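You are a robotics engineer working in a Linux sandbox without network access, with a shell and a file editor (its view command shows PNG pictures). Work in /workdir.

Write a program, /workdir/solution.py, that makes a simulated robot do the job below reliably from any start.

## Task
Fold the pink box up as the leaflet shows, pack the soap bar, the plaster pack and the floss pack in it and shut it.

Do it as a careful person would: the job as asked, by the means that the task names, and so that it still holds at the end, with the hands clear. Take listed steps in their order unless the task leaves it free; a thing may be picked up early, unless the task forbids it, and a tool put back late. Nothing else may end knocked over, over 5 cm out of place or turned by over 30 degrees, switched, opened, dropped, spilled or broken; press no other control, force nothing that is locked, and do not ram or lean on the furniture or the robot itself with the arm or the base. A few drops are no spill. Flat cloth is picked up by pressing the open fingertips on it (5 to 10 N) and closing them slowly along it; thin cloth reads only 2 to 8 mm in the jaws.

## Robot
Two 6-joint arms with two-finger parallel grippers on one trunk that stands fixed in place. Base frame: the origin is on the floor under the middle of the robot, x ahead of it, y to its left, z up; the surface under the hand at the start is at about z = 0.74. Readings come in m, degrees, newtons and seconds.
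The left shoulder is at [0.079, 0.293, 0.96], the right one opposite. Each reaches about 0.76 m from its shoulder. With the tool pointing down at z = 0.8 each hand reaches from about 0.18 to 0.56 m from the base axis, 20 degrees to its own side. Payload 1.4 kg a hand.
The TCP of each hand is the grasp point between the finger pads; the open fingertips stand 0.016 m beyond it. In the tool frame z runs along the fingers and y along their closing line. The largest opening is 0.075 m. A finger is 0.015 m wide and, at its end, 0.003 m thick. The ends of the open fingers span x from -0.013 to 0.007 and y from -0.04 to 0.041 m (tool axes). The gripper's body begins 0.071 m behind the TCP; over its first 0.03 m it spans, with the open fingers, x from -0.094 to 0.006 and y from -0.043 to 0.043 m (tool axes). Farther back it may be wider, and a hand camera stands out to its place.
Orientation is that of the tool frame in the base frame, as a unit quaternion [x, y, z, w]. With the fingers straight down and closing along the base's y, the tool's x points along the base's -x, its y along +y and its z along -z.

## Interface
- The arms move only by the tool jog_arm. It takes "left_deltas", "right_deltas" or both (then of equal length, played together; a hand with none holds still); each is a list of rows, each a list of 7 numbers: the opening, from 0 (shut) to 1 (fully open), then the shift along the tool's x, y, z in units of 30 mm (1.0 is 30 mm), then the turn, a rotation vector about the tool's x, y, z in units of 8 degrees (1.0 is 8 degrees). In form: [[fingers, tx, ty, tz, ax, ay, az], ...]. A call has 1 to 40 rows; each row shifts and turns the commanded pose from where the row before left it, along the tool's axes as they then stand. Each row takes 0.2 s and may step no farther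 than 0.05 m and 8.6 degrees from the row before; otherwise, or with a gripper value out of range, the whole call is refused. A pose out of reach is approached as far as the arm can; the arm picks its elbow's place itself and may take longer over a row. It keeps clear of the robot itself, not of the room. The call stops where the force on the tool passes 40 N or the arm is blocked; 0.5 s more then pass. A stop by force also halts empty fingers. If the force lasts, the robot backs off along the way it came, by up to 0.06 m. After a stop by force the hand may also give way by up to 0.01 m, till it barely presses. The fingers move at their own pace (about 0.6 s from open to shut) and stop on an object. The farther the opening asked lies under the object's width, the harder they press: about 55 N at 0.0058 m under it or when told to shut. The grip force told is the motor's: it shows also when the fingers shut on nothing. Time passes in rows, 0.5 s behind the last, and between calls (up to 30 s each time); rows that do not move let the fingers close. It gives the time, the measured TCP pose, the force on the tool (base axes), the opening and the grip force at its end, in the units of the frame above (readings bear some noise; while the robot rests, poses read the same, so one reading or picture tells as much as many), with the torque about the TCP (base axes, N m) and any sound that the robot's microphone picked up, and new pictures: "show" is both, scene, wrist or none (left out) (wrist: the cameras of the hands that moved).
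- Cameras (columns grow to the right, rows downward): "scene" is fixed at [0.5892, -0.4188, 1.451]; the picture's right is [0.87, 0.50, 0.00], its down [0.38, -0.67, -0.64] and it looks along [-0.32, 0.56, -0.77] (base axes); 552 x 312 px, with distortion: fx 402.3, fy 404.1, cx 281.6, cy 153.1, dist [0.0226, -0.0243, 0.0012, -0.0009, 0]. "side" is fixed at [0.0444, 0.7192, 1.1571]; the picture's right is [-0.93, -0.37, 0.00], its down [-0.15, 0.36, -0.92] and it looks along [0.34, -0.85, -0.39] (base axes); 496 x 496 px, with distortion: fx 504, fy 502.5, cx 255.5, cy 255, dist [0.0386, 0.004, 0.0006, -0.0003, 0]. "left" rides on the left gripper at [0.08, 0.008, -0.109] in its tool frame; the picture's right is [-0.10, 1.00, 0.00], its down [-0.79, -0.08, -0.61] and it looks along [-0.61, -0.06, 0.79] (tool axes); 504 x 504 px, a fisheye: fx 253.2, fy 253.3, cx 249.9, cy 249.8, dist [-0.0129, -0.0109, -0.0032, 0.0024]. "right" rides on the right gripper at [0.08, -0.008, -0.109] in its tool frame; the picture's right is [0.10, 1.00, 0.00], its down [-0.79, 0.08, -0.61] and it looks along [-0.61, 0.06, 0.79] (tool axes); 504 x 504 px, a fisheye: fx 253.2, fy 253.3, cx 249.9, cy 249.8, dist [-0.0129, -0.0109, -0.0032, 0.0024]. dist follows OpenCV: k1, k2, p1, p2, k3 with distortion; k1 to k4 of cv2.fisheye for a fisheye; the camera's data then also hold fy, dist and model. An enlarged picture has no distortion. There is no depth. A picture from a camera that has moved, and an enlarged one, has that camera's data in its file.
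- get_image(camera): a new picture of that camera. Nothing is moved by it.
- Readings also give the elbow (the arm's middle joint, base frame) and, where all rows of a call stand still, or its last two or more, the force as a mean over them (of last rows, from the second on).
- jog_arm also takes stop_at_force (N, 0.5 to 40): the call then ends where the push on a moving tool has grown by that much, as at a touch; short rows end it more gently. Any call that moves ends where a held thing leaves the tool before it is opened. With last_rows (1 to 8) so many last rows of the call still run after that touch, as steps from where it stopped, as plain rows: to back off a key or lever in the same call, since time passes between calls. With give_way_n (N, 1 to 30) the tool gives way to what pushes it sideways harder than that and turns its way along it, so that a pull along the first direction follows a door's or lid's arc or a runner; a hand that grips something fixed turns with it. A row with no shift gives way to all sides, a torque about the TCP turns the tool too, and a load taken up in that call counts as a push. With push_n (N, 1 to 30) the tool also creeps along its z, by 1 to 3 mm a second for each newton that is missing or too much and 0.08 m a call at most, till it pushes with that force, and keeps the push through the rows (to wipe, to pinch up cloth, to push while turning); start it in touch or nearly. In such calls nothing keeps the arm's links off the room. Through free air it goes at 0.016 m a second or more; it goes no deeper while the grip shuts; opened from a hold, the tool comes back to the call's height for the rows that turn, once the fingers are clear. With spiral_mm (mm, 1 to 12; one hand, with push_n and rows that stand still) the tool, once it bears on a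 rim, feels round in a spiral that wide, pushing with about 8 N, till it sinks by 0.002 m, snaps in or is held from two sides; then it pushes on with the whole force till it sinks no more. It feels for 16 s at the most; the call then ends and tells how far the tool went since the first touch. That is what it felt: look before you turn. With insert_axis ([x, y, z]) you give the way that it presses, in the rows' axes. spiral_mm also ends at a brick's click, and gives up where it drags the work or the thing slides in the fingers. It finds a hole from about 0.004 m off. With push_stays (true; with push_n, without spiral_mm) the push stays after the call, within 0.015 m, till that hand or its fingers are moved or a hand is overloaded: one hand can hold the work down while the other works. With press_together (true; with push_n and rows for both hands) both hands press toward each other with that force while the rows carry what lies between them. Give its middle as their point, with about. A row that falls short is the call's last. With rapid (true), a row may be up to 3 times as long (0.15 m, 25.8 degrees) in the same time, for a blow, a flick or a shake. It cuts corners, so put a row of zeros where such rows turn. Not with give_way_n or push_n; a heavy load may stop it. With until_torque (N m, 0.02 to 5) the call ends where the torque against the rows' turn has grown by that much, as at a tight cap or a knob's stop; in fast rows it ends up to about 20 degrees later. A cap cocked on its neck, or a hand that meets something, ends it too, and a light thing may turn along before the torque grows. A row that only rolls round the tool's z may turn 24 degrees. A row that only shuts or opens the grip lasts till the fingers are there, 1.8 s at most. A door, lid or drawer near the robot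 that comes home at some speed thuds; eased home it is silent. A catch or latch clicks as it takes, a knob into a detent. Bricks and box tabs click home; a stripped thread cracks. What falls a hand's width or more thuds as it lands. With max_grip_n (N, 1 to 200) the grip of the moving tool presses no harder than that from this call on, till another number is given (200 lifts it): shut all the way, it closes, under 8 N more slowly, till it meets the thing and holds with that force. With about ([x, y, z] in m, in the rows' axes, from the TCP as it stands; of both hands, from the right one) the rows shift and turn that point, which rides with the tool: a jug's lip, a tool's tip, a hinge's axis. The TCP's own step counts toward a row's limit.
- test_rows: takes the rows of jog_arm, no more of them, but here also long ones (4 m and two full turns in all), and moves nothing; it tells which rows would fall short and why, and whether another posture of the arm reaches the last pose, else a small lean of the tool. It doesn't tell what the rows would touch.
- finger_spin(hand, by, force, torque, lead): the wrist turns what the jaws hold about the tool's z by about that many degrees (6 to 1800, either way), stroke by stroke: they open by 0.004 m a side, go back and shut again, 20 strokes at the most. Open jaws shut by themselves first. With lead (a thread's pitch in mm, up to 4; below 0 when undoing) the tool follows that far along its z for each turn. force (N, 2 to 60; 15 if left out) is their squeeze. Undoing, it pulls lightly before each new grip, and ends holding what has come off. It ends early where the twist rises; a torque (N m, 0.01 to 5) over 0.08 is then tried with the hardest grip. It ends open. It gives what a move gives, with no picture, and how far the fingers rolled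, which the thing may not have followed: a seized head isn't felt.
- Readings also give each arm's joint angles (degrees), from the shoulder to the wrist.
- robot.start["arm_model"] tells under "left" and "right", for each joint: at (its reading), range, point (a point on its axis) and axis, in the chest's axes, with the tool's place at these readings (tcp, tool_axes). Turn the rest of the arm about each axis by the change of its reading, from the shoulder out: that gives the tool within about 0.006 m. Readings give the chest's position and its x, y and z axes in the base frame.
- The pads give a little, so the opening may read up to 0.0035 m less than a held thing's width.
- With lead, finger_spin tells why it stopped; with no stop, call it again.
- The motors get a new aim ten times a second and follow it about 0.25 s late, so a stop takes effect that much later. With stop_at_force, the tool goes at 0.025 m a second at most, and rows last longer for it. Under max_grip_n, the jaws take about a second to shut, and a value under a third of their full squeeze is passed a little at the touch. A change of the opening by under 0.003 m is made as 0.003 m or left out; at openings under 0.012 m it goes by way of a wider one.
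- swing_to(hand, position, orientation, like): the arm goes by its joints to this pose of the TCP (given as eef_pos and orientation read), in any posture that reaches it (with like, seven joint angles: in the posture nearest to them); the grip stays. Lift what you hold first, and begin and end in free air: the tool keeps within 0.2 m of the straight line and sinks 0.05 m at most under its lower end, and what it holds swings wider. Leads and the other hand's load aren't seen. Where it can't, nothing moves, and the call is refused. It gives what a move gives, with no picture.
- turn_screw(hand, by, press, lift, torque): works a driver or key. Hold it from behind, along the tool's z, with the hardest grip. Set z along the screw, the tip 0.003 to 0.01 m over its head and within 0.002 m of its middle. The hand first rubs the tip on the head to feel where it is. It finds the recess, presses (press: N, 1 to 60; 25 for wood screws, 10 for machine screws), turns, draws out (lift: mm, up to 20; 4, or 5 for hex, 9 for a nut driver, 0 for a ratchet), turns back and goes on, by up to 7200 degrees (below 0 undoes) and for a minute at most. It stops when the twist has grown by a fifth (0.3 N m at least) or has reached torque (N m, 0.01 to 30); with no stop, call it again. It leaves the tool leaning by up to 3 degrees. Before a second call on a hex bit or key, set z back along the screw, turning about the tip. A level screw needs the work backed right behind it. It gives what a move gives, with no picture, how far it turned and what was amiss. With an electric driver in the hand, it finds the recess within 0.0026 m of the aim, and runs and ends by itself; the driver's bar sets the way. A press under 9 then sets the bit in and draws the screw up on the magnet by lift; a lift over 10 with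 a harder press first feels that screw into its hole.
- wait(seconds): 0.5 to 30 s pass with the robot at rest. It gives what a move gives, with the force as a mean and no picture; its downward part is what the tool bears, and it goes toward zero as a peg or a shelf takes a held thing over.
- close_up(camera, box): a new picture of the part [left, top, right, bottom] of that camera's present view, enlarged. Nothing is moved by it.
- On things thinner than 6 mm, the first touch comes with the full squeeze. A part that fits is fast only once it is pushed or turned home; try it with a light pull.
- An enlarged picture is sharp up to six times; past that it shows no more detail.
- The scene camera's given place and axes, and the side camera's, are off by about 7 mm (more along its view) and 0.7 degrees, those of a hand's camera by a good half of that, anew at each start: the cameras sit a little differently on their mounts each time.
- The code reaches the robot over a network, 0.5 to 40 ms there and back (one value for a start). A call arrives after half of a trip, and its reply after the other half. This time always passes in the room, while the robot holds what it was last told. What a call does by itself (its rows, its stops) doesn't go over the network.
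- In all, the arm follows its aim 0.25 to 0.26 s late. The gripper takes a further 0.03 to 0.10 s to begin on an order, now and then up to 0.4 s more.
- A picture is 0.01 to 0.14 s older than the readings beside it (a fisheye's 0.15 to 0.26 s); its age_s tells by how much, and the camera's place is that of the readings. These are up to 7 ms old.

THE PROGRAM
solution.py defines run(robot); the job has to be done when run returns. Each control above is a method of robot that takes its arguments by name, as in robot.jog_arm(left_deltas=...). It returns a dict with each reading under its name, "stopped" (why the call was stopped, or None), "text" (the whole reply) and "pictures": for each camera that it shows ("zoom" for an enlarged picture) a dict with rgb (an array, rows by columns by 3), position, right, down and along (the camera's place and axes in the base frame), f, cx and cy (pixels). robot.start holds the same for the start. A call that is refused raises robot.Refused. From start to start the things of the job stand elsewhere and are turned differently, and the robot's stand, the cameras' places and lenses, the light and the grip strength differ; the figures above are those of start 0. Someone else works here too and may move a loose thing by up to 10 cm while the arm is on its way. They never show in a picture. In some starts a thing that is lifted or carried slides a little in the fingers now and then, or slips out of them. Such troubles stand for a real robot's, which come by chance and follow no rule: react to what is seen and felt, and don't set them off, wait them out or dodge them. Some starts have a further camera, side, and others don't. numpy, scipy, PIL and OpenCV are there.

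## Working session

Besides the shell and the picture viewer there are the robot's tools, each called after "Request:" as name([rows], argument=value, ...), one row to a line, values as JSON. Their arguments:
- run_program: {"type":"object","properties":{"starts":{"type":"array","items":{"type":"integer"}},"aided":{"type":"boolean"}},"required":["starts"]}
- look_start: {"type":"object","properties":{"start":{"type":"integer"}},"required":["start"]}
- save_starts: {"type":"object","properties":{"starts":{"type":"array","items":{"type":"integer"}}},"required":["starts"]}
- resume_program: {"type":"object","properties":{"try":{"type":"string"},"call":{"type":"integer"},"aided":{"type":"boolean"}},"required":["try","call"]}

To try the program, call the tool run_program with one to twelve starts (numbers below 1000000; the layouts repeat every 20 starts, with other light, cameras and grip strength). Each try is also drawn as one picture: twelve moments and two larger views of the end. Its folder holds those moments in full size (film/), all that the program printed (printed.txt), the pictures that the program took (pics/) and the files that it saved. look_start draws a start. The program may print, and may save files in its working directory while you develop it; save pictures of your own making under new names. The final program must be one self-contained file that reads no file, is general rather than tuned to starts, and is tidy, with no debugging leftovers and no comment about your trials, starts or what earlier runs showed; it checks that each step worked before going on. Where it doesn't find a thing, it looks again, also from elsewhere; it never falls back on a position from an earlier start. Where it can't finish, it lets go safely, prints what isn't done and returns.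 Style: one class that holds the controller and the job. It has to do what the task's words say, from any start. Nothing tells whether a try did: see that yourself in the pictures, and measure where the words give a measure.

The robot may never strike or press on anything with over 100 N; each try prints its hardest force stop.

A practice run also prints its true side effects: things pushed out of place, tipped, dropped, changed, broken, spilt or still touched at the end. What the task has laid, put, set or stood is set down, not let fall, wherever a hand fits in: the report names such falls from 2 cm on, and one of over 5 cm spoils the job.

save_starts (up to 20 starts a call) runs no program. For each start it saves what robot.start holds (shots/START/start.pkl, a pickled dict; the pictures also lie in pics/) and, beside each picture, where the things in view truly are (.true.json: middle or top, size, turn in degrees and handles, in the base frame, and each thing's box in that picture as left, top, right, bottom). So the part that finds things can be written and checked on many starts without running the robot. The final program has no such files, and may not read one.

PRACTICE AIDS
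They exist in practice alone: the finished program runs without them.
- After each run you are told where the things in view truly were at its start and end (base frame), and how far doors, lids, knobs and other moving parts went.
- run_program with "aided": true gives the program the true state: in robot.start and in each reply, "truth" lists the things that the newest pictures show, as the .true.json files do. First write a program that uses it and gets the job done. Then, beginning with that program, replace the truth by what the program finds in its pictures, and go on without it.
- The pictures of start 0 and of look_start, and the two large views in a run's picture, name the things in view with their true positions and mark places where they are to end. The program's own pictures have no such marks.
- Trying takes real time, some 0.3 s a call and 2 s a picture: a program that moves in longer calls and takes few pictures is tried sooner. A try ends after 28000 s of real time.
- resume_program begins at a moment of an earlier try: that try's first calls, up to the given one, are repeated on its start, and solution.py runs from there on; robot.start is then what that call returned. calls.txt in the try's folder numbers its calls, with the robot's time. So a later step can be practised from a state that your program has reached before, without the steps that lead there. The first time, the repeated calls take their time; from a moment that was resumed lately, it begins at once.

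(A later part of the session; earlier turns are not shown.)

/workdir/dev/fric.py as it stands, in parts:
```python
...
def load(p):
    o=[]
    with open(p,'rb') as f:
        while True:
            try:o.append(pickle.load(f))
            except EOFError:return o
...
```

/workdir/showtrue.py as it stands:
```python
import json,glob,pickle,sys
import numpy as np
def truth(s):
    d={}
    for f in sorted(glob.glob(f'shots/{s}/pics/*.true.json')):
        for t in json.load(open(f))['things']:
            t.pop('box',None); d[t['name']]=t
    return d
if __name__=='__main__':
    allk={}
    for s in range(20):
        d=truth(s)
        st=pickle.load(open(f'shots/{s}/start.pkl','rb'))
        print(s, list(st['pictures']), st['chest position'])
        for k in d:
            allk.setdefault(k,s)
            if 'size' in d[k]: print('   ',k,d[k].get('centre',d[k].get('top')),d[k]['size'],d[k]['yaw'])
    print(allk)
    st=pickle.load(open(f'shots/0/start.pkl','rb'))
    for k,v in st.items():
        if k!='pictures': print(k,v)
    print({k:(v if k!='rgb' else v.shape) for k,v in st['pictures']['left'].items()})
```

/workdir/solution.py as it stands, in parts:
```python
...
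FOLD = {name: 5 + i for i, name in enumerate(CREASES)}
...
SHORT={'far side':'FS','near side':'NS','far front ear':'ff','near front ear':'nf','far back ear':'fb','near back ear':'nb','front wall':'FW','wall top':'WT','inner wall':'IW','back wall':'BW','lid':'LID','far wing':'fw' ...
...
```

```bash
cd /workdir && cat src/40_lid.py dev/harness.py dev/a1.py dev/a2.py dev/tail.py mk.sh l2.sh last.sh
```

```text
    def crease_on_lid(self, name, edge, yaw, hold, top, lean):
        """Fold a wing or the flap up from the lying lid, which the other hand holds down at a point."""
        pusher, holder = self.hand_at(1), self.hand_at(-1)
        self.start_fold(pusher, [name], edge, yaw, 54)
        self.press_on(holder, *hold, stance(90, 33))
        self.overfold(pusher, name, edge, yaw, top, lean)
        self.ease(holder)
        self.unsettle(2, 1)
        self.look(pusher)
        self.park(holder)

    def fold_wing(self, side):
        self.crease_on_lid(SIDE[side] + " wing", np.array([side * 122.8, 247, 0]), -90, (-side * 35, 142), 147, 28)

    def fold_flap(self):
        self.crease_on_lid("flap", np.array([45, 324, 0]), 0, (-55, 175), 107, 8)

    def lift_lid(self, hand, top=60):
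        """Take the flap and swing the lid and the back wall up by it, so that a finger fits under them."""
        flap = self.angle("flap")

        def grip(angle, pull=0.0):
            (c, s), (cf, sf) = polar(angle), polar(angle + flap)
            return (0, 81.6 + 202 * c + 17 * cf, 1.5 + 202 * s + 17 * sf), stance(0, 20, angle + flap - 90), pull * np.array([0, c - s, s + c])

        def held(angle, pull):
            point, axes, force = grip(angle, pull)
            return self.aim(point, axes, force=force)

        self.grip_wall(hand, np.array(grip(0)[0]), grip(0)[1], 25, 30)
        self.move(hand, [held(angle, 1.5) for angle in np.linspace(5, top, 8)], 12)
        self.wait(4)
        self.move(hand, [held(angle, 0) for angle in np.linspace(top, 0.65 * (top - 10), 4)], 12)
        self.let_go(hand, 30, 35)
        self.expect("back wall", 0.65 * (top - 10), 6)
        self.expect("lid", 2, 4)

    def fold_lid(self):
        self.park(self.shift_box(1, 0.36, -0.09))
        self.fold_flap()
        self.fold_wing(1)
        self.park(self.hand_at(1))
        self.park(self.shift_box(1, 0.38, -0.09))
        self.fold_wing(-1)

    def behind_wall(self, angle, roll, width=0, push=0.0):
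        """Aim that sets the lower fingertip against the outside of the back wall when that stands at the angle."""
        c, s = polar(angle)
        point = np.array([0, 81.6 + 41 * c + 3 * s, 1.5 + 41 * s - 3 * c])
        return self.aim(point, stance(0, 10, roll), width, 1, push * np.array([0, -s, 0.5 * c]))

    def raise_back(self):
        """Stand the back wall up, with the lid on it, while the other hand holds the base down."""
        lifter, holder = self.hand_at(1), self.hand_at(-1)
        self.press_on(holder, 0, 0, stance(90, 33), 16)
        self.lift_lid(lifter)
        scoop = stance(0, 10, -54)
        self.travel(lifter, self.aim((0, 345, 45), scoop), 150)
        self.move(lifter, [self.aim((0, y, z), scoop) for y, z in ((290, 17), (200, 17), (135, 22))], 12)
        self.follow(lifter, [self.behind_wall(angle, -56, 0, 4.5) for angle in (50, 62, 74, 86, 95, 95)])
        self.wait(5)
        self.move(lifter, [self.behind_wall(angle, -56) for angle in (85, 60)] + [self.aim((0, y, z), scoop) for y, z in ((150, 30), (320, 60))], 15)
        self.expect("back wall", 46, 6)
        self.expect("lid", 0, 6)
        self.ease(holder, 70)
        self.unsettle(2, 1)
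        self.look(holder)

    def on_flap(self, lid, flap, clear=0.0):
        """A point outside the flap, and the way into it there, with the lid that far above level."""
        c, s = polar(flap - lid)
        inward = np.array([0, s, -c])
        hinge = np.array([0, 81.6, 50.5]) + 152.9 * np.array([0, -1, 1]) * np.r_[0, polar(lid)]
        return hinge + 25 * np.array([0, -c, -s]) - (2.5 + clear) * inward, inward

    def shut(self):
        """Bring the lid over with its wings inside the sides, tuck the flap in and press the lid home."""
        closer, tucker = self.hand_at(1), self.hand_at(-1)
        cradle = stance(0, 10, 40)
        self.travel(tucker, self.aim((0, -80, 66), cradle, 10, 1))
        self.settle(tucker, self.aim((0, -79, 58), cradle, 10, 1))
        self.move(tucker, [self.aim((0, -78, 52), cradle, 10, 1, force) for force in (-2 * UP, -13 * UP)], 8)

        def over(roll, push):
            aim = self.behind_wall(90, roll, 60, push)
            c, s = polar(-roll)
            upper = self.aim((0, 84.6 - 60 * c, 42.5 + 60 * s), stance(), force=2.5 * np.array([0, -s, -c]))
            return aim._replace(pushes=aim.pushes + upper.pushes)

        self.travel(closer, self.aim((0, 320, 60), stance(0, 10, -58), 60, 1), 200)
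        self.move(closer, [self.aim((0, y, z), stance(0, 10, roll), 60, 1) for y, z, roll in ((215, 36, -62), (125, 34, -68))], 12)
        self.follow(closer, [self.behind_wall(65, -68, 60, 3), self.behind_wall(78, -68, 60, 4)] + [over(roll, 4) for roll in (-68, -68, -60, -52, -44, -38)])
        self.move(closer, [over(-38, 0)], 6)
        self.ease(tucker, 5)
        tuck, flap = stance(0, 10, 55), self.angle("flap")
        self.move(tucker, [self.aim((0, -110, 62), cradle, 10, 1), self.aim((0, -120, 100), tuck)])
        self.move(closer, [over(-30, 0)], 6)
        self.say("pre", closer); self.ckpt("preflap")
        point, inward = self.on_flap(22, flap, 8)
        self.move(tucker, [self.aim(point, tuck)])
        self.settle(tucker, self.aim(point, tuck))
        for lid, flap, push in ((22, 70, 1.5), (21, 82, 3.5), (20, 94, 5), (19, 103, 6), (15, 103, 6), (11, 101, 5.5)):
            point, inward = self.on_flap(lid, flap)
            self.move_both({tucker: [self.aim(point, tuck, force=push * inward)], closer: [over(-lid - 8, push - 1)]}, 5)
        self.move_both({tucker: [self.aim(point + (0, -10, 4), tuck)], closer: [over(-17, 0)]}, 5)
        self.move(closer, [over(-8, 0)], 5)
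        self.ease(closer, 60)

import pickle, time, inspect
np.set_printoptions(precision=1, suppress=True, linewidth=190)
SHORT={'far side':'FS','near side':'NS','far front ear':'ff','near front ear':'nf','far back ear':'fb','near back ear':'nb','front wall':'FW','wall top':'WT','inner wall':'IW','back wall':'BW','lid':'LID','far wing':'fw','near wing':'nw','flap':'FL'}
def truth_name(k,handed):
    f,n=('right','left') if handed>0 else ('left','right')
    return k.replace('far',f).replace('near ',n+' ').replace('wing','lid wing').replace('flap','lid flap')
class Dev(BoxPacker):
    verbose=1;cheat=False;finger=0;clicks=0;adrift=set()
    def truth(s,r=None):
        d=s.__dict__.setdefault('known',{})
        d.update({t['name'].replace('pink box ',''):t for t in (r or s.reading).get('truth',[])});return d
    def true_shape(s):
        t=s.truth();b=t.get('pink box');sh=s.state[:SHAPE].copy()
        if b is None or s.mock:return sh
        sh[:2]=b['centre'][:2];sh[3]=np.radians(b['yaw'])
        for k in SHORT:
            n=truth_name(k,sh[HANDED])
            if n in t:sh[FOLD[k]]=np.radians(t[n]['now'])
        return sh
    @property
    def mock(s): return type(s.robot.r).__name__=='Mock'
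    def say(s,tag,*hands):
        if s.mock:return
        t=s.truth();b=t.get('pink box');o='%5.1f #%d %s:'%(s.reading['time'],s.robot.n,tag)
        for h in hands:o+=' %s%s w%.1f g%.0f F%s'%(h[0].upper(),s.fingertip(h,s.finger),s.width(h),s.reading[h+'_grip_force'],np.round(s.reading[h+'_force']).astype(int))
        if b:
            sh=s.true_shape();o+=' box(%.0f %.0f %.1f t%.0f)'%(sh[0]*1000,sh[1]*1000,b['yaw'],b['tilt'])
            o+=' '+' '.join('%s%.0f'%(SHORT[k],np.degrees(sh[FOLD[k]])) for k in SHORT if abs(sh[FOLD[k]])>0.015)
        ex=[l for l in s.reading['text'].split('\n') if not l.startswith(('left_','right_','chest','time','stops so','left joints','right joints','truth'))]
        print(o,*[e[:200] for e in ex])
    def box_from_truth(s):
        t=s.truth(s.robot.start)['pink box'];s.state[:5]=t['centre'][0],t['centre'][1],0.74,np.radians(t['yaw']),np.sign(np.cos(np.radians(t['yaw'])))
    def caller(s):
        own={n for n in dir(Dev) if n in Dev.__dict__}|{'move','move_both','jog','travel','settle','ease','follow','trace'}
        for f in inspect.stack(0)[2:]:
            if f.function not in own and not f.function.startswith('<'):return f.function
    def jog(s,steps,**k):
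        if s.mock:s.robot.r.tag=s.caller()
        q0={h:s.read_joints(h) for h in steps};r=super().jog(steps,**k)
        if not s.mock:
            with open('jogs.pkl','ab') as f:pickle.dump(dict(n=s.robot.n,who=s.caller(),ok=r,q0=q0,steps=steps,reading={k:v for k,v in s.reading.items() if k not in('pictures','text','truth')}),f)
        if s.verbose>1 or not r or 'heard' in s.reading:s.say(s.caller(),*steps)
        return r
    split=False
    def move(s,hand,aims,*a,**k):
        if not s.split:return super().move(hand,aims,*a,**k)
        return all([super(Dev,s).move(hand,[aim],*a,**k) for aim in aims])
    def look(s,name,*a,**k):
        if s.mock:return
        s.before={k:(v.copy() if hasattr(v,'copy') else v) for k,v in s.__dict__.items() if k in('state','covariance','joints','slack')}
        t0=s.tool(name) if name in HANDS else None
        p=super().look(name,*a,**k)
        sh=s.true_shape();d=s.state[:SHAPE]-sh;d[3]=(d[3]+np.pi)%(2*np.pi)-np.pi
        pickle.dump(dict(s.before,name=name,picture=p,true=sh,after=s.state.copy(),reading={k:v for k,v in s.reading.items() if k not in('pictures','text')},model=s.model,chest=s.chest,mount=s.mount),open('look_%03d.pkl'%s.robot.n,'wb'))
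        if s.verbose:print('   look #%d %s %s: err%s %.1f'%(s.robot.n,name,s.caller(),d[:3]*1000,np.degrees(d[3])),*['%s%+.0f'%(SHORT[k],np.degrees(d[FOLD[k]])) for k in SHORT if abs(d[FOLD[k]])>0.025],'' if t0 is None else 'hand%s'%((s.tool(name)-t0)[:3,3]*1000))
        if s.cheat:
            for k in SHORT:s.state[FOLD[k]]=sh[FOLD[k]]
        return p
    def zoom(s,cam,P,w):
        if s.mock:return
        P=carry(box_frame(s.state),np.array(P)*MM);p=s.robot.start['pictures'][cam]
        c=s.camera(cam,p)[0];u=project(p,c,P);k=p['f']*w*MM/((P-c[:3,3])@c[:3,2])/2;H,W=p['rgb'].shape[:2];ky=k*H/W
        return s.robot.close_up(camera=cam,box=[int(max(0,u[0]-k)),int(max(0,u[1]-ky)),int(min(W,u[0]+k)),int(min(H,u[1]+ky))])
    def ckpt(s,tag):
        if s.mock:return
        s.say('CKPT '+tag)
        d={k:v for k,v in s.__dict__.items() if k not in('robot',)};d['start0']=s.robot.start;d['n']=s.robot.n
        pickle.dump(d,open('ck_%s.pkl'%tag,'wb'))
class Count:
    def __init__(s,r,n=0): s.r=r;s.n=n;s.start=r.start;s.Refused=r.Refused
    def __getattr__(s,k):
        def f(**kw):
            s.n+=1;return getattr(s.r,k)(**kw)
        return f
def fresh(robot,cls=None):
    s=(cls or Dev)(Count(robot))
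    if s.mock:robot.bind(s)
    return s
def resume(robot,path,cls=None):
    d=pickle.load(open('/workdir/runs/%s/ck_%s.pkl'%tuple(path.split(':')),'rb'));s=object.__new__(cls or Dev);st=d.pop('start0');n=d.pop('n');s.__dict__.update(d);s.robot=Count(robot,n);s.robot.start=st
    if s.mock:robot.r=dict(s.reading);robot.bind(s)
    return s
def run(robot):
    s=fresh(robot);s.box_from_truth();s.cheat=True
    s.calibrate();s.ckpt('cal');s.fold_sides();s.ckpt('sides');s.fold_ears();s.ckpt('ears')
    roller, holder = s.hand_at(-1), s.hand_at(1)
    s.start_fold(roller, ["wall top", "inner wall"], np.array([0, -184.2, 0]), 0, 69, 20);s.ckpt('pinched');s.verbose=2
    s.hold_upright(holder, -1, 45, stance(-90, 34, 3), 20);s.hook_inner_wall(roller);s.ckpt('hooked');s.finger=-1
    s.roll_front(roller);s.ckpt('rolled')
def run(robot):
    s=resume(robot,'041_start9:front');s.verbose=1;s.finger=1;s.adrift={'right'}
    s.fold_lid();s.park('left');s.shift_box(1,.365,-.04);s.ckpt('lid');s.verbose=2
    s.raise_back();s.ckpt('back');s.shut();s.wait(5);s.say('end')


_run=run
def run(robot):
    try: _run(robot)
    except Failed as e: print('FAILED',e)
    finally:
        if type(robot).__name__!='Mock': print(' '*2600)
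#!/bin/bash
cd /workdir
if [ -n "$1" ]; then cat src/*.py dev/harness.py "$@" dev/tail.py > solution.py; else cat src/*.py > solution.py; fi
python3 -c "import solution"
#!/bin/bash
cd /workdir; d=$(ls -d runs/* | tail -1); echo $d; grep -v '^ *$' $d/printed.txt | sed -E 's/FS8[89] NS8[89] ff(89|90) nf(89|90) //; s/FW(89|90) WT(79|8[0-9]) IW(9[0-9]|10[01]) ?//; s/fb88 nb88 ?//' | cut -c1-230; date
#!/bin/bash
cd /workdir; for d in $(ls -d runs/* | tail -${1:-1}); do echo $d; grep -v '^ *$' $d/printed.txt | cut -c1-230; done; date
```

```bash
cd /workdir && ./l2.sh | head -120; ls runs/045_start9 runs/045_start9/film 2>/dev/null | head -80
```

```text
runs/045_start9
   look #239 right shift_box: err[1.6 2.4 0. ] 0.7 nb-7 hand[-0.8 -0.8 -0.6]
   look #242 left pinch_lift: err[1.3 4.6 0. ] 0.7 hand[ 1.1 -2.8  3.2]
   look #255 left start_fold: err[-0.3  7.8  0. ] 0.7 FL+2 hand[-0.7  0.3 -0.6]
   look #259 left overfold: err[-0.2  7.5  0. ] 0.6 hand[ 1.1 -0.1  1.8]
   look #269 left crease_on_lid: err[-1.1  7.5  0. ] 0.6 hand[-0.7  0.3 -1. ]
   look #272 left pinch_lift: err[-0.4  7.7  0. ] 0.6 hand[-0.6  0.4  1.5]
   look #283 left start_fold: err[0.7 6.3 0. ] 0.4 hand[ 0.5 -0.4  0.6]
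   look #287 left overfold: err[0.5 6.1 0. ] 0.5 hand[-0.3 -0.6  1. ]
   look #301 left crease_on_lid: err[-2.7  6.2  0. ] -0.0 hand[-0.6 -0.9 -0.1]
   look #312 right shift_box: err[-0.8  4.2  0. ] 1.1 nb-1 hand[-1.  -0.9 -0.5]
   look #315 left pinch_lift: err[0.2 5.8 0. ] 1.0 hand[ 0.8 -1.2  0.3]
   look #328 left start_fold: err[0.3 7.3 0. ] 1.4 hand[-0.4  0.2 -0.1]
   look #332 left overfold: err[0.3 7.  0. ] 1.4 hand[-0.9  0.8 -0.5]
   look #346 left crease_on_lid: err[1.4 5.6 0. ] 0.9 hand[ 0.2  0.  -0. ]
   look #356 right shift_box: err[0.4 4.8 0. ] 1.0 hand[-0.6 -0.8 -0.6]
624.4 #356 CKPT lid: box(365 -49 -1.0 t0) FS92 NS89 ff90 nf90 fw64 nw82 FL58
626.5 #357 press_on: R[ 0.5 -2.6 21.2] w0.0 g38 F[0 0 0] box(365 -49 -1.0 t0) FS92 NS89 ff90 nf90 fw64 nw82 FL58
629.0 #358 press_on: R[-0.2 -4.4  4.7] w0.0 g37 F[-2 -1 21] box(365 -49 -1.0 t0) FS92 NS89 ff90 nf90 fw64 nw82 FL58
631.8 #359 grip_wall: L[-11.9 325.8  42.1] w29.7 g0 F[0 0 1] box(365 -49 -1.0 t0) FS92 NS89 ff90 nf90 fw64 nw82 FL58
632.9 #360 grip_wall: L[ -0.7 305.6   9.6] w29.7 g0 F[-1  0  1] box(365 -49 -1.0 t0) FS92 NS89 ff90 nf90 fw64 nw82 FL58
633.7 #361 grip_wall: L[ -0.1 304.5   7.4] w29.7 g0 F[ 0 -1  0] box(365 -49 -1.0 t0) FS92 NS89 ff90 nf90 fw64 nw82 FL58
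635.4 #362 jaws: L[ -0.  293.   14.5] w2.1 g54 F[-1  1  0] box(365 -49 -1.0 t0) FS92 NS89 ff90 nf90 fw64 nw82 FL58
640.8 #363 lift_lid: L[  1.2 174.  193.4] w2.3 g29 F[ 0  1 -2] box(365 -48 -1.0 t0) FS92 NS89 ff90 nf90 BW53 LID12 fw64 nw82 FL52
647.8 #365 lift_lid: L[  1.2 252.4 128.8] w2.3 g28 F[ 0 -1  2] box(365 -48 -1.0 t0) FS92 NS89 ff90 nf90 BW32 LID3 fw64 nw82 FL56
648.7 #366 jaws: L[  0.2 266.9 128. ] w30.4 g0 F[ 0 -2 -1] box(365 -48 -1.0 t0) FS92 NS89 ff90 nf90 BW28 LID1 fw64 nw82 FL56
649.6 #367 let_go: L[-12.6 266.7 159.7] w30.4 g0 F[ 0 -1 -1] box(365 -48 -1.0 t0) FS92 NS89 ff90 nf90 BW20 fw64 nw82 FL56
653.0 #368 raise_back: L[  0.5 345.5  47.3] w0.0 g37 F[0 0 1] box(365 -48 -1.0 t0) FS92 NS89 ff90 nf90 BW20 fw64 nw82 FL56
657.6 #369 raise_back: L[ 18.1 149.9  53.3] w0.0 g38 F[-2 19 17] box(369 -77 -3.0 t0) FS92 NS89 ff90 nf90 BW20 LID49 fw64 nw82 FL70
659.5 #370 raise_back: L[ -1.6 104.6  39.2] w0.0 g38 F[ 1  2 -1] box(369 -77 -3.0 t0) FS92 NS89 ff90 nf90 BW32 LID27 fw64 nw82 FL70
660.2 #371 raise_back: L[ -1.3 102.5  37.8] w0.0 g38 F[-2  1  0] box(369 -77 -3.0 t0) FS92 NS89 ff90 nf90 BW33 LID26 fw64 nw82 FL70
661.2 #372 raise_back: L[-1.  97.8 37.6] w0.0 g38 F[-1  3 -1] box(369 -77 -3.0 t0) FS92 NS89 ff90 nf90 BW37 LID25 fw64 nw82 FL70
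662.1 #373 raise_back: L[-0.8 89.7 37.8] w0.0 g38 F[-2  4  0] box(369 -77 -3.0 t0) FS92 NS89 ff90 nf90 BW45 LID21 fw64 nw82 FL70
663.0 #374 raise_back: L[-1.1 82.4 43.7] w0.0 g38 F[1 6 1] box(370 -77 -3.0 t0) FS92 NS89 ff90 nf90 BW56 LID21 fw64 nw82 FL70
663.8 #375 raise_back: L[-1.2 80.2 44.8] w0.0 g37 F[0 6 4] box(370 -77 -3.0 t0) FS92 NS89 ff90 nf90 fb89 nb88 BW59 LID21 fw64 nw82 FL70
673.8 #377 raise_back: L[ -0.2 318.5  62.2] w0.0 g38 F[ 0 -2  0] box(370 -77 -3.0 t0) FS92 NS89 ff90 nf90 fb89 nb88 BW27 LID20 fw64 nw82 FL58
676.0 #378 raise_back: R[  2.9 -26.   71.7] w0.0 g38 F[1 0 0] box(370 -77 -3.0 t0) FS92 NS89 ff90 nf90 fb89 nb88 BW27 LID20 fw64 nw82 FL58
   look #379 right raise_back: err[-2.2 31.9  0. ] 1.4 BW+22 LID-19 hand[-2.  -0.4 -1.3]
676.0 #379 CKPT back: box(370 -77 -3.0 t0) FS92 NS89 ff90 nf90 fb89 nb88 BW27 LID20 fw64 nw82 FL58
679.6 #380 shut: R[  1.2 -80.8  66.8] w9.9 g0 F[0 0 1] box(370 -77 -3.0 t0) FS92 NS89 ff90 nf90 fb89 nb88 BW27 LID20 fw64 nw82 FL58
680.4 #381 shut: R[  0.3 -79.9  61.1] w9.9 g0 F[0 1 0] box(370 -77 -3.0 t0) FS92 NS89 ff90 nf90 fb89 nb88 BW27 LID20 fw64 nw82 FL58
681.1 #382 shut: R[  0.6 -78.8  58.3] w9.9 g0 F[0 0 0] box(370 -77 -3.0 t0) FS92 NS89 ff90 nf90 fb89 nb88 BW27 LID20 fw64 nw82 FL58
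681.8 #383 shut: R[  0.6 -78.9  58.3] w9.9 g0 F[ 1 -2  0] box(370 -77 -3.0 t0) FS92 NS89 ff90 nf90 fb89 nb88 BW27 LID20 fw64 nw82 FL58
684.0 #384 shut: R[ -0.2 -80.9  51. ] w9.0 g0 F[ 0  0 16] box(370 -77 -3.0 t0) FS92 NS89 ff90 nf90 fb89 nb88 BW27 LID20 fw64 nw82 FL58
685.9 #385 shut: L[  0.  322.8  62.3] w60.0 g0 F[-1  0  0] box(370 -77 -3.0 t0) FS92 NS89 ff90 nf90 fb89 nb88 BW27 LID20 fw64 nw82 FL58
689.9 #386 shut: L[  0.8 126.7  35.6] w60.0 g0 F[-1  1  0] box(370 -77 -3.0 t0) FS92 NS89 ff90 nf90 fb89 nb88 BW47 LID29 fw64 nw82 FL58
691.6 #387 shut: L[-4.3 98.  41.7] w60.0 g0 F[0 2 0] box(370 -77 -3.0 t0) FS92 NS89 ff90 nf90 fb89 nb88 BW60 LID36 fw64 nw82 FL58
692.5 #388 shut: L[-0.2 89.5 45.6] w60.0 g0 F[-1  1  1] box(370 -77 -3.0 t0) FS92 NS89 ff90 nf90 fb89 nb88 BW64 LID36 fw64 nw82 FL58
693.5 #389 shut: L[-3.4 80.6 40.5] w60.0 g0 F[0 1 1] box(370 -77 -3.0 t0) FS92 NS89 ff90 nf90 fb89 nb88 BW71 LID36 fw64 nw82 FL58
694.2 #390 shut: L[-1.5 81.5 40.8] w60.0 g0 F[0 1 0] box(370 -77 -3.0 t0) FS92 NS89 ff90 nf90 fb89 nb88 BW71 LID36 fw64 nw82 FL58
695.1 #391 shut: L[-0.2 83.4 42.6] w60.0 g0 F[ 0  2 -1] box(370 -77 -3.0 t0) FS92 NS89 ff90 nf90 fb89 nb88 BW74 LID36 fw64 nw82 FL58
696.0 #392 shut: L[ 0.8 81.2 42.8] w60.0 g0 F[-2  1  0] box(370 -77 -3.0 t0) FS92 NS89 ff90 nf90 fb89 nb89 BW80 LID36 fw64 nw82 FL58
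697.0 #393 shut: L[ 1.1 78.  45.2] w60.0 g0 F[-2  0  1] box(370 -77 -3.0 t0) FS92 NS89 ff90 nf90 fb89 nb89 BW86 LID38 fw64 nw82 FL58
697.7 #394 shut: L[ 2.4 77.4 46. ] w60.0 g0 F[-1  0  1] box(370 -77 -3.0 t0) FS92 NS89 ff90 nf90 fb90 nb90 BW88 LID40 fw64 nw82 FL58
698.7 #395 shut: L[ 0.2 79.7 43.5] w60.3 g1 F[2 0 3] box(370 -77 -3.0 t0) FS92 NS89 ff90 nf90 fb90 nb90 BW90 LID40 fw64 nw82 FL58
700.0 #396 shut: R[ -2.3 -79.9  56.1] w9.9 g0 F[ 0 -1  1] box(370 -77 -3.0 t0) FS92 NS89 ff90 nf90 fb90 nb90 BW90 LID40 fw64 nw82 FL58
701.2 #397 shut: R[   0.3 -119.3   97.9] w0.0 g42 F[-1  1  0] box(369 -81 -3.0 t0) FS92 NS89 ff90 nf90 fb90 nb90 BW89 LID38 fw64 nw82 FL58
702.1 #398 shut: L[-0.5 80.1 45.1] w60.0 g0 F[-1  1  3] box(369 -84 -3.0 t0) FS92 NS89 ff90 nf90 fb90 nb90 BW90 LID43 fw64 nw84 FL58
702.1 #398 pre: L[-0.5 80.1 45.1] w60.0 g0 F[-1  1  3] box(369 -84 -3.0 t0) FS92 NS89 ff90 nf90 fb90 nb90 BW90 LID43 fw64 nw84 FL58
702.1 #398 CKPT preflap: box(369 -84 -3.0 t0) FS92 NS89 ff90 nf90 fb90 nb90 BW90 LID43 fw64 nw84 FL58
703.0 #399 shut: R[  0.4 -86.4 100.5] w0.0 g42 F[ 1 -1  0] box(369 -84 -3.0 t0) FS92 NS89 ff90 nf90 fb90 nb90 BW90 LID43 fw64 nw84 FL58
703.8 #400 shut: R[  0.7 -86.5 100.8] w0.0 g42 F[1 0 1] box(369 -84 -3.0 t0) FS92 NS89 ff90 nf90 fb90 nb90 BW90 LID43 fw64 nw84 FL58
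704.5 #401 shut: R[ -0.2 -86.5 101.6] w0.0 g42 F[1 0 0] box(369 -84 -3.0 t0) FS92 NS89 ff90 nf90 fb90 nb90 BW90 LID43 fw64 nw84 FL58
705.8 #402 shut: R[ -1.1 -78.6  90.4] w0.0 g42 F[0 0 0] L[-0.7 79.6 45.3] w60.0 g0 F[-1  1  3] box(369 -84 -3.0 t0) FS92 NS89 ff90 nf90 fb90 nb90 BW90 LID43 fw64 nw84 FL58
707.0 #403 shut: R[ -3.2 -72.7  83.4] w0.0 g42 F[-1  0  0] L[-2.1 70.3 47.5] w60.0 g0 F[-2  2  1] box(367 -110 -2.0 t0) FS92 NS89 ff90 nf90 fb90 nb90 BW83 LID33 fw64 nw82 FL58
707.9 #404 shut: R[ -4.6 -63.8  81.8] w0.0 g42 F[0 0 0] L[-2.6 64.4 47.8] w60.0 g0 F[-1  0  0] box(365 -165 -2.0 t0) FS92 NS89 ff90 nf90 fb90 nb90 BW53 LID22 fw64 nw82 FL58
708.8 #405 shut: R[ -5.5 -56.5  82.7] w0.0 g42 F[-1  1  0] L[-1.9 58.3 50. ] w60.0 g0 F[0 1 0] box(365 -169 -2.0 t0) FS92 NS89 ff90 nf90 fb90 nb90 BW53 LID22 fw64 nw82 FL58
709.8 #406 shut: R[ -5.1 -57.   74.8] w0.0 g42 F[0 1 1] L[ 0.1 55.9 50.7] w60.0 g0 F[-1  1 -1] box(364 -176 -3.0 t0) FS92 NS89 ff90 nf90 fb90 nb90 BW54 LID22 fw64 nw82 FL58
710.9 #407 shut: R[ -5.9 -59.3  63.5] w0.0 g41 F[0 0 0] L[-0.2 58.  48. ] w60.0 g0 F[0 0 0] box(364 -180 -3.0 t0) FS92 NS89 ff90 nf90 fb90 nb90 BW54 LID23 fw64 nw82 FL58
712.8 #408 shut: R[ -2.3 -79.2  57.2] w0.0 g42 F[-1  0 -1] L[-6.2 87.1 37. ] w60.0 g0 F[0 1 0] box(364 -180 -3.0 t0) FS92 NS89 ff90 nf90 fb90 nb90 BW48 LID22 fw64 nw82 FL58
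713.8 #409 shut: L[-5.6 89.6 36.6] w60.0 g0 F[0 1 0] box(362 -184 -4.0 t0) FS92 NS89 ff90 nf90 fb90 nb90 BW49 LID22 fw64 nw82 FL58
715.1 #410 shut: L[-9.  91.5 93.1] w60.0 g0 F[ 1 -1 -1] box(363 -187 -5.0 t0) FS92 NS89 ff90 nf90 fb90 nb90 BW53 LID22 fw64 nw82 FL58
720.6 #411 end: box(363 -187 -5.0 t0) FS92 NS89 ff90 nf90 fb90 nb90 BW53 LID22 fw64 nw82 FL58
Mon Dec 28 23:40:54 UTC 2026
runs/045_start9:
calls.txt
ck_back.pkl
ck_lid.pkl
ck_preflap.pkl
film
film.png
jogs.pkl
look_239.pkl
look_242.pkl
look_255.pkl
look_259.pkl
look_269.pkl
look_272.pkl
look_283.pkl
look_287.pkl
look_301.pkl
look_312.pkl
look_315.pkl
look_328.pkl
look_332.pkl
look_346.pkl
look_356.pkl
look_379.pkl
pics
printed.txt
solution.py

runs/045_start9/film:
00_396s.png
01_419s.png
02_442s.png
03_467s.png
04_492s.png
05_518s.png
06_576s.png
07_610s.png
08_645s.png
09_680s.png
10_721s.png
11_721s.png
```

```bash
cd /workdir && cat dev/jl.py; python3 - <<'E'
import pickle,glob,numpy as np,sys
sys.path.insert(0,'.')
import solution as S
for f in sorted(glob.glob('runs/045_start9/look_*.pkl')):
    d=pickle.load(open(f,'rb'));t=d['true']
    print(f[-7:-4],' '.join('%s%.0f'%(S.SHORT[k],np.degrees(t[S.FOLD[k]])) for k in S.SHORT if k in('far side','near side','far wing','near wing','flap','back wall','lid')))
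E
cat mock.py | head -150
```

```text
import pickle,sys,numpy as np
np.set_printoptions(precision=1,suppress=True)
f=open('runs/%s/jogs.pkl'%sys.argv[1],'rb');a,b=int(sys.argv[2]),int(sys.argv[3])
while True:
    try:d=pickle.load(f)
    except EOFError:break
    r=d['reading']
    if a<=d['n']<=b:print(d['n'],d['who'],*['%s %s w%.1f F%s g%.0f'%(h[0],np.array(r[h+'_eef_pos'])*1000,r[h+'_width']*1000,np.round(r[h+'_force']),r[h+'_grip_force']) for h in d['steps']],r.get('heard',''),r['stopped'] or '')
239 FS90 NS89 BW-0 LID0 fw0 nw0 FL0
242 FS90 NS89 BW-0 LID0 fw0 nw0 FL0
255 FS90 NS89 BW-0 LID0 fw0 nw0 FL17
259 FS90 NS89 BW-0 LID0 fw0 nw0 FL17
269 FS90 NS89 BW-0 LID0 fw0 nw0 FL58
272 FS90 NS89 BW-0 LID0 fw0 nw0 FL58
283 FS90 NS89 BW-0 LID0 fw17 nw0 FL58
287 FS90 NS89 BW-0 LID0 fw17 nw0 FL58
301 FS90 NS89 BW-0 LID0 fw64 nw0 FL58
312 FS91 NS89 BW-0 LID-0 fw64 nw0 FL58
315 FS91 NS89 BW-0 LID-0 fw64 nw0 FL58
328 FS91 NS89 BW-0 LID0 fw64 nw17 FL58
332 FS91 NS89 BW-0 LID0 fw64 nw17 FL58
346 FS91 NS89 BW-0 LID0 fw64 nw82 FL58
356 FS92 NS89 BW0 LID-0 fw64 nw82 FL58
379 FS92 NS89 BW27 LID20 fw64 nw82 FL58
import pickle,sys,json,glob,numpy as np
from scipy.spatial.transform import Rotation as Rot
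from scipy.spatial import ConvexHull
from showtrue import truth
def prism(levels): return np.array([(x,y,z) for z,xs,ys in levels for x in xs for y in ys],float)
def parts(w,sg=1):
    h=w/2;P={}
    for s in(-1,1):
        def lv(z,x0,t,i=0): return (z,(x0,7),(s*(h+i),s*(h+t)))
        P['tip%d'%s]=prism([lv(16,-3,2.5),lv(-18,-33,8)]);P['mid%d'%s]=prism([lv(-18,-33,8),lv(-42,-62,19)]);P['root%d'%s]=prism([lv(-42,-62,19),lv(-54,-94,24),lv(-68,-94,24)])
    P['body']=prism([(z,(-94,6),(-43,43)) for z in(-62,-86)])
    P['motor']=np.array([(-44+31*np.cos(a),31*np.sin(a),z) for a in np.arange(8)*np.pi/4+np.pi/8 for z in(-86,-190)])
    P['stalk']=prism([(z,(-15,80),(sg*8-5,sg*8+5)) for z in(-114,-125)])
    P['cam']=prism([(z,(73,104),(sg*8-13,sg*8+13)) for z in(-103,-135)])
    return P
_c={}
def solid(P):
    H=ConvexHull(P);E={tuple(sorted((s[i],s[(i+1)%3]))) for s in H.simplices for i in range(3)}
    pts=np.concatenate([np.linspace(P[a],P[b],max(2,int(np.linalg.norm(P[a]-P[b])/8))) for a,b in E])
    return pts,np.unique(H.equations.round(4),axis=0)
def hand(w,sg):
    k=(round(w),sg)
    if k not in _c:_c[k]={n:solid(P) for n,P in parts(round(w),sg).items()}
    return _c[k]
def sd(eq,p): return (p@eq[:,:3].T+eq[:,3]).max(1).min()
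class Mock:
    class Refused(Exception): pass
    def __init__(s,n,check=True):
        s.start=pickle.load(open(f'/workdir/shots/{n}/start.pkl','rb'));s.T=truth(n);s.start['truth']=list(s.T.values());s.r=dict(s.start);s.t=0;s.tag='';s.check=check;s.worst={};s.trace=[]
    def bind(s,job): s.job=job;s.P={h:job.command[h] for h in('left','right')};s.q={h:job.read_joints(h) for h in s.P};s.w={h:job.opening[h] for h in s.P}
    def note(s,k,d,lim):
        k=(s.tag,k[0]),k[1]
        if d<lim and d<s.worst.get(k[0],(99,))[0]:s.worst[k[0]]=(d,k[1],s.t)
    def collide(s,moved):
        import solution as S
        G={}
        for h in s.P:
            T=s.job.true_tool(h,s.q[h]).copy();T[:3,3]*=1000;_,pt,ax=s.job.forward(h,s.q[h]);pt=pt*1000
            balls=[(pt[4]+28*ax[4],42),(pt[3],45)]+[(p,35) for p in np.linspace(pt[2],pt[3],7)]
            G[h]=(T,np.linalg.inv(T),hand(s.w[h],1 if h=='left' else -1),balls)
        W={h:{n:S.carry(G[h][0],v[0]) for n,v in G[h][2].items()} for h in G}
        for a,b in(('left','right'),('right','left')):
            allp=S.carry(G[a][1],np.concatenate(list(W[b].values())))
            for n,(p,eq) in G[a][2].items():
                s.note(('hands',a+n),sd(eq,allp),30)
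                for c,r in G[b][3]:s.note(('hands',a+n+'-arm'),np.linalg.norm(W[a][n]-c,axis=1).min()-r,30)
            for c,r in G[a][3]:
                for c2,r2 in G[b][3]:s.note(('hands','arms'),np.linalg.norm(c-c2)-r-r2,30)
        poses,_=S.panel_poses(s.job.state)
        for h in moved:
            for n,p in W[h].items():
                s.note(('plate',h+n),np.maximum.reduce([p[:,0]-170,np.abs(p[:,1])-450,800-p[:,2],p[:,2]-853]).min(),8)
                if not n.startswith('tip'):s.note(('table',h+n),p[:,2].min()-740,8)
                for k,t in s.T.items():
                    if 'size' in t and not k.startswith('pink box') and 'centre' in t:
                        l=np.abs((p-np.array(t['centre'])*1000)@S.turn(S.UP,t['yaw']))-np.array(t['size'])*500
                        s.note((k,h+n),l.max(1).min(),3)
            for k,T in poses.items():
                if k not in _c:
                    o=S.outline(k);g=np.stack(np.meshgrid(*[np.linspace(o[:,i].min(),o[:,i].max(),14) for i in(0,1)],[0]),-1).reshape(-1,3);_c[k]=g[S.on_panel(k,g,1e-4)]
                p=S.carry(G[h][1],S.carry(T,_c[k])*1000)
                for n,(_,eq) in G[h][2].items():
                    if not n.startswith('tip'):s.note((k,h+n),sd(eq,p)-1.5,2)
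    def report(s):
        for (tag,k),(d,n,t) in s.worst.items():print('  near: t=%.0f %s: %s / %s %.0f'%(t,tag,k,n,d))
    def jog_arm(s,left_deltas=None,right_deltas=None,**k):
        import solution as S
        r=dict(s.r);r['pictures']={};D={h:v for h,v in(('left',left_deltas),('right',right_deltas)) if v}
        for i in range(len(next(iter(D.values())))):
            for h in D:
                w=D[h][i]
                assert np.linalg.norm(w[1:4])*.03<=0.05 and np.linalg.norm(w[4:])*8<=8.6 and 0<=w[0]<=1,w
                s.P[h]=s.P[h]@S.nudge(np.r_[np.array(w[1:4])*.03,np.radians(w[4:])*8]);q=s.job.inverse(h,s.P[h],s.q[h])
                if s.job.joint_room(h,q)<0: print('MOCK: limit',s.tag,h,s.P[h][:3,3]*1000,None if q is None else np.degrees(q))
                if q is not None:s.q[h]=q
                if not(k.get('max_grip_n',200)<200 or s.__dict__.get('hold'+h)):s.w[h]=w[0]*75
                if 'max_grip_n' in k:
                    s.__dict__['hold'+h]=k['max_grip_n']<200
                    s.w[h]=s.w[h]-8 if k['max_grip_n']<200 else w[0]*75
                r[h+'_width']=s.w[h]/1000
            s.t+=.2
            if s.check:s.collide(D)
        for h in D:r[h+'_eef_pos']=s.P[h][:3,3].tolist();r[h+'_orientation']=Rot.from_matrix(s.P[h][:3,:3]).as_quat().tolist();r[h+'_joint angles']=np.insert(np.degrees(s.q[h]),2,0).tolist()
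        s.t+=.5;r['time']=s.t;r['stopped']=None;s.r=r;return r
    def wait(s,seconds): s.t+=seconds;return s.r
    def get_image(s,camera):
        p=dict(s.start['pictures'][camera]);p['rgb']=p['rgb']*0+100;return {'pictures':{camera:p},'text':'','stopped':None}
    def close_up(s,camera,box): return {'pictures':{'zoom':s.get_image(camera)['pictures'][camera]}}
def job(n,cls='Dev'):
    import solution as S
    return S.fresh(Mock(n),getattr(S,cls))
if __name__=='__main__':
    import solution as S
    S.COMPLIANCE=S.COMPLIANCE*0
    for a in sys.argv[1:]:
        if a=='-':continue
        m=Mock(int(a),'-' not in sys.argv);print('start',a);S.run(m);m.report();print('  mock time %.0f'%m.t)
```

View /workdir/runs/045_start9/film/08_645s.png

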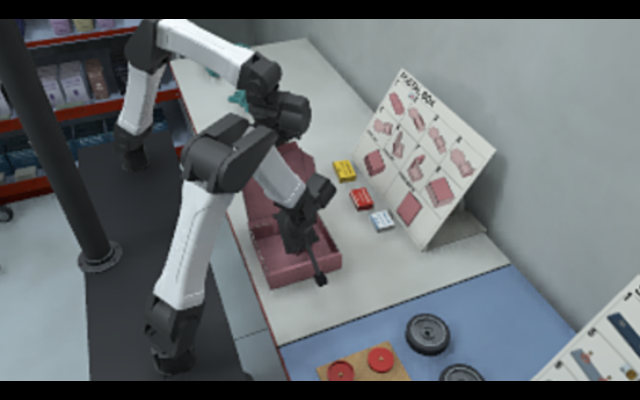

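```bash
cd /workdir && python3 dev/jl.py 045_start9 284 301; python3 dev/jl.py 045_start9 329 346; grep -v '^ *$' runs/044_start9/printed.txt | sed -E 's/FS(8[89]|9[0-2]) NS8[89] ff(89|90) nf(89|90) //; s/FW(89|90) WT(79|8[0-9]) IW(9[0-9]|10[01]) ?//; s/fb88 nb88 ?//' | grep overfold | cut -c1-150
```

```text
284 press_on r [325.4  34.1 767.9] w0.0 F[ 0. -0.  1.] g37  
285 press_on r [322.8  28.5 752.9] w0.0 F[-1. -1. 27.] g37  
286 overfold l [461.8 148.6 763. ] w55.0 F[-1.  1.  2.] g0  
288 overfold l [428.7 154.6 783.6] w55.4 F[ 8.  1. -2.] g3  
289 overfold l [420.5 155.2 786.1] w55.4 F[ 5.  1. -0.] g3  
290 overfold l [414.  155.1 788.8] w55.4 F[ 7. -0.  0.] g3  
291 overfold l [404.9 154.3 790.1] w55.4 F[5. 0. 2.] g2  
292 overfold l [399.4 154.3 788.6] w55.2 F[4. 0. 3.] g2  
293 overfold l [398.3 154.  786.9] w55.4 F[4. 0. 4.] g2  
294 overfold l [395.9 153.9 784.7] w55.4 F[5. 0. 4.] g2  
295 overfold l [394.8 153.2 781.9] w55.4 F[5. 1. 4.] g2  
296 overfold l [394.4 153.4 778.9] w55.4 F[6. 1. 6.] g3  
297 overfold l [392.5 153.2 777.6] w55.4 F[4. 1. 7.] g3  
299 overfold l [428.7 149.  789.5] w55.0 F[-1.  0.  0.] g0  
300 crease_on_lid r [319.2  28.5 769. ] w0.0 F[ 1. -0. -1.] g37  
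329 press_on r [419.1  36.8 770.7] w0.0 F[-0.  0.  1.] g38  
330 press_on r [415.8  30.5 752.6] w0.0 F[-4. -2. 25.] g38  
331 overfold l [277.4 152.1 763.1] w54.5 F[-2.  1.  7.] g0  
333 overfold l [307.4 154.8 785. ] w55.2 F[-5.  2. -1.] g2  
334 overfold l [314.  155.2 787.7] w55.2 F[-6.  1. -0.] g3  
335 overfold l [330.4 154.3 793.8] w55.0 F[-5.  2.  3.] g2  
336 overfold l [337.1 153.7 793.6] w55.0 F[-6.  1.  3.] g2  
337 overfold l [338.2 153.7 791.9] w55.0 F[-5.  1.  2.] g2  
338 overfold l [339.9 153.4 788.9] w55.0 F[-4.  0.  3.] g2  
339 overfold l [343.8 153.2 785.5] w55.0 F[-4.  1.  2.] g2  
340 overfold l [350.8 152.7 781.9] w55.0 F[-4. -0.  3.] g2  
341 overfold l [354.1 152.9 779. ] w55.0 F[-3. -0.  4.] g1  
342 overfold l [354.6 152.6 778.5] w55.0 F[-3.  1.  4.] g2  
344 overfold l [309.4 153.4 789. ] w54.7 F[-1.  1.  0.] g0  
345 crease_on_lid r [413.1  29.5 767. ] w0.0 F[ 0.  1. -2.] g38  
   look #250 left overfold: err[-0.3  7.4  0. ] 0.8 hand[ 0.1 -0.5  0.4]
   look #280 left overfold: err[3.5 5.6 0. ] 2.3 hand[-0.   0.3  0.6]
   look #343 left overfold: err[-0.2  7.2  0. ] 1.4 hand[-0.1 -0.4  0. ]
```

```bash
cd /workdir && python3 - <<'E'
import pickle,glob,numpy as np,sys
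sys.path.insert(0,'.')
import solution as S
for r in ('045_start9','044_start9'):
  for f in sorted(glob.glob('runs/%s/look_*.pkl'%r)):
    d=pickle.load(open(f,'rb'));t=d['true']
    print(f[-7:-4],t[:2]*1000,'%.1f'%np.degrees(t[3]),' '.join('%s%.0f'%(S.SHORT[k],np.degrees(t[S.FOLD[k]])) for k in S.SHORT if k in('far wing','near wing','flap')),end=' | ')
  print()
E
grep -n "def crease_on_lid" -A16 runs/044_start9/solution.py
```

```text
239 [355. -93.] -1.0 fw0 nw0 FL0 | 242 [355. -93.] -1.0 fw0 nw0 FL0 | 255 [355. -97.] -1.0 fw0 nw0 FL17 | 259 [355. -97.] -1.0 fw0 nw0 FL17 | 269 [355. -97.] -1.0 fw0 nw0 FL58 | 272 [355. -97.] -1.0 fw0 nw0 FL58 | 283 [353. -98.] 0.0 fw17 nw0 FL58 | 287 [353. -98.] 0.0 fw17 nw0 FL58 | 301 [359. -95.] 3.0 fw64 nw0 FL58 | 312 [378. -96.] -1.0 fw64 nw0 FL58 | 315 [378. -96.] -1.0 fw64 nw0 FL58 | 328 [378. -98.] -2.0 fw64 nw17 FL58 | 332 [378. -98.] -2.0 fw64 nw17 FL58 | 346 [375. -96.] -3.0 fw64 nw82 FL58 | 356 [365. -49.] -1.0 fw64 nw82 FL58 | 379 [370. -77.] -3.0 fw64 nw82 FL58 | 
234 [363. -33.] -1.0 fw0 nw0 FL0 | 246 [362. -35.] -1.0 fw0 nw0 FL17 | 250 [362. -34.] -1.0 fw0 nw0 FL17 | 260 [341. -46.] -8.0 fw0 nw0 FL40 | 263 [341. -46.] -8.0 fw0 nw0 FL40 | 276 [341. -50.] -6.0 fw17 nw0 FL40 | 280 [342. -49.] -7.0 fw17 nw0 FL40 | 294 [343. -53.] -5.0 fw87 nw0 FL40 | 297 [343. -53.] -5.0 fw87 nw0 FL40 | 310 [347. -64.] -6.0 fw87 nw0 FL40 | 312 [347. -64.] -6.0 fw87 nw0 FL40 | 324 [348. -65.] -6.0 fw87 nw13 FL40 | 326 [348. -65.] -6.0 fw87 nw13 FL40 | 339 [348. -64.] -6.0 fw87 nw23 FL40 | 343 [349. -63.] -6.0 fw87 nw23 FL40 | 357 [346. -67.] -6.0 fw87 nw90 FL40 | 
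933:    def crease_on_lid(self, name, edge, yaw, hold, top, lean):
934-        """Fold a wing or the flap up from the lying lid, which the other hand holds down at a point."""
935-        pusher, holder = self.hand_at(1), self.hand_at(-1)
936-        self.start_fold(pusher, [name], edge, yaw, 54)
937-        self.press_on(holder, *hold, stance(90, 33))
938-        self.overfold(pusher, name, edge, yaw, top, lean)
939-        self.ease(holder)
940-        self.unsettle(2, 1)
941-        self.look(pusher)
942-        self.park(holder)
943-
944-    def fold_wing(self, side):
945-        self.crease_on_lid(SIDE[side] + " wing", np.array([side * 122.8, 247, 0]), -90, (-side * 35, 142), 147, 28)
946-
947-    def fold_flap(self):
948-        self.crease_on_lid("flap", np.array([45, 324, 0]), 0, (-55, 175), 107, 8)
949-
```

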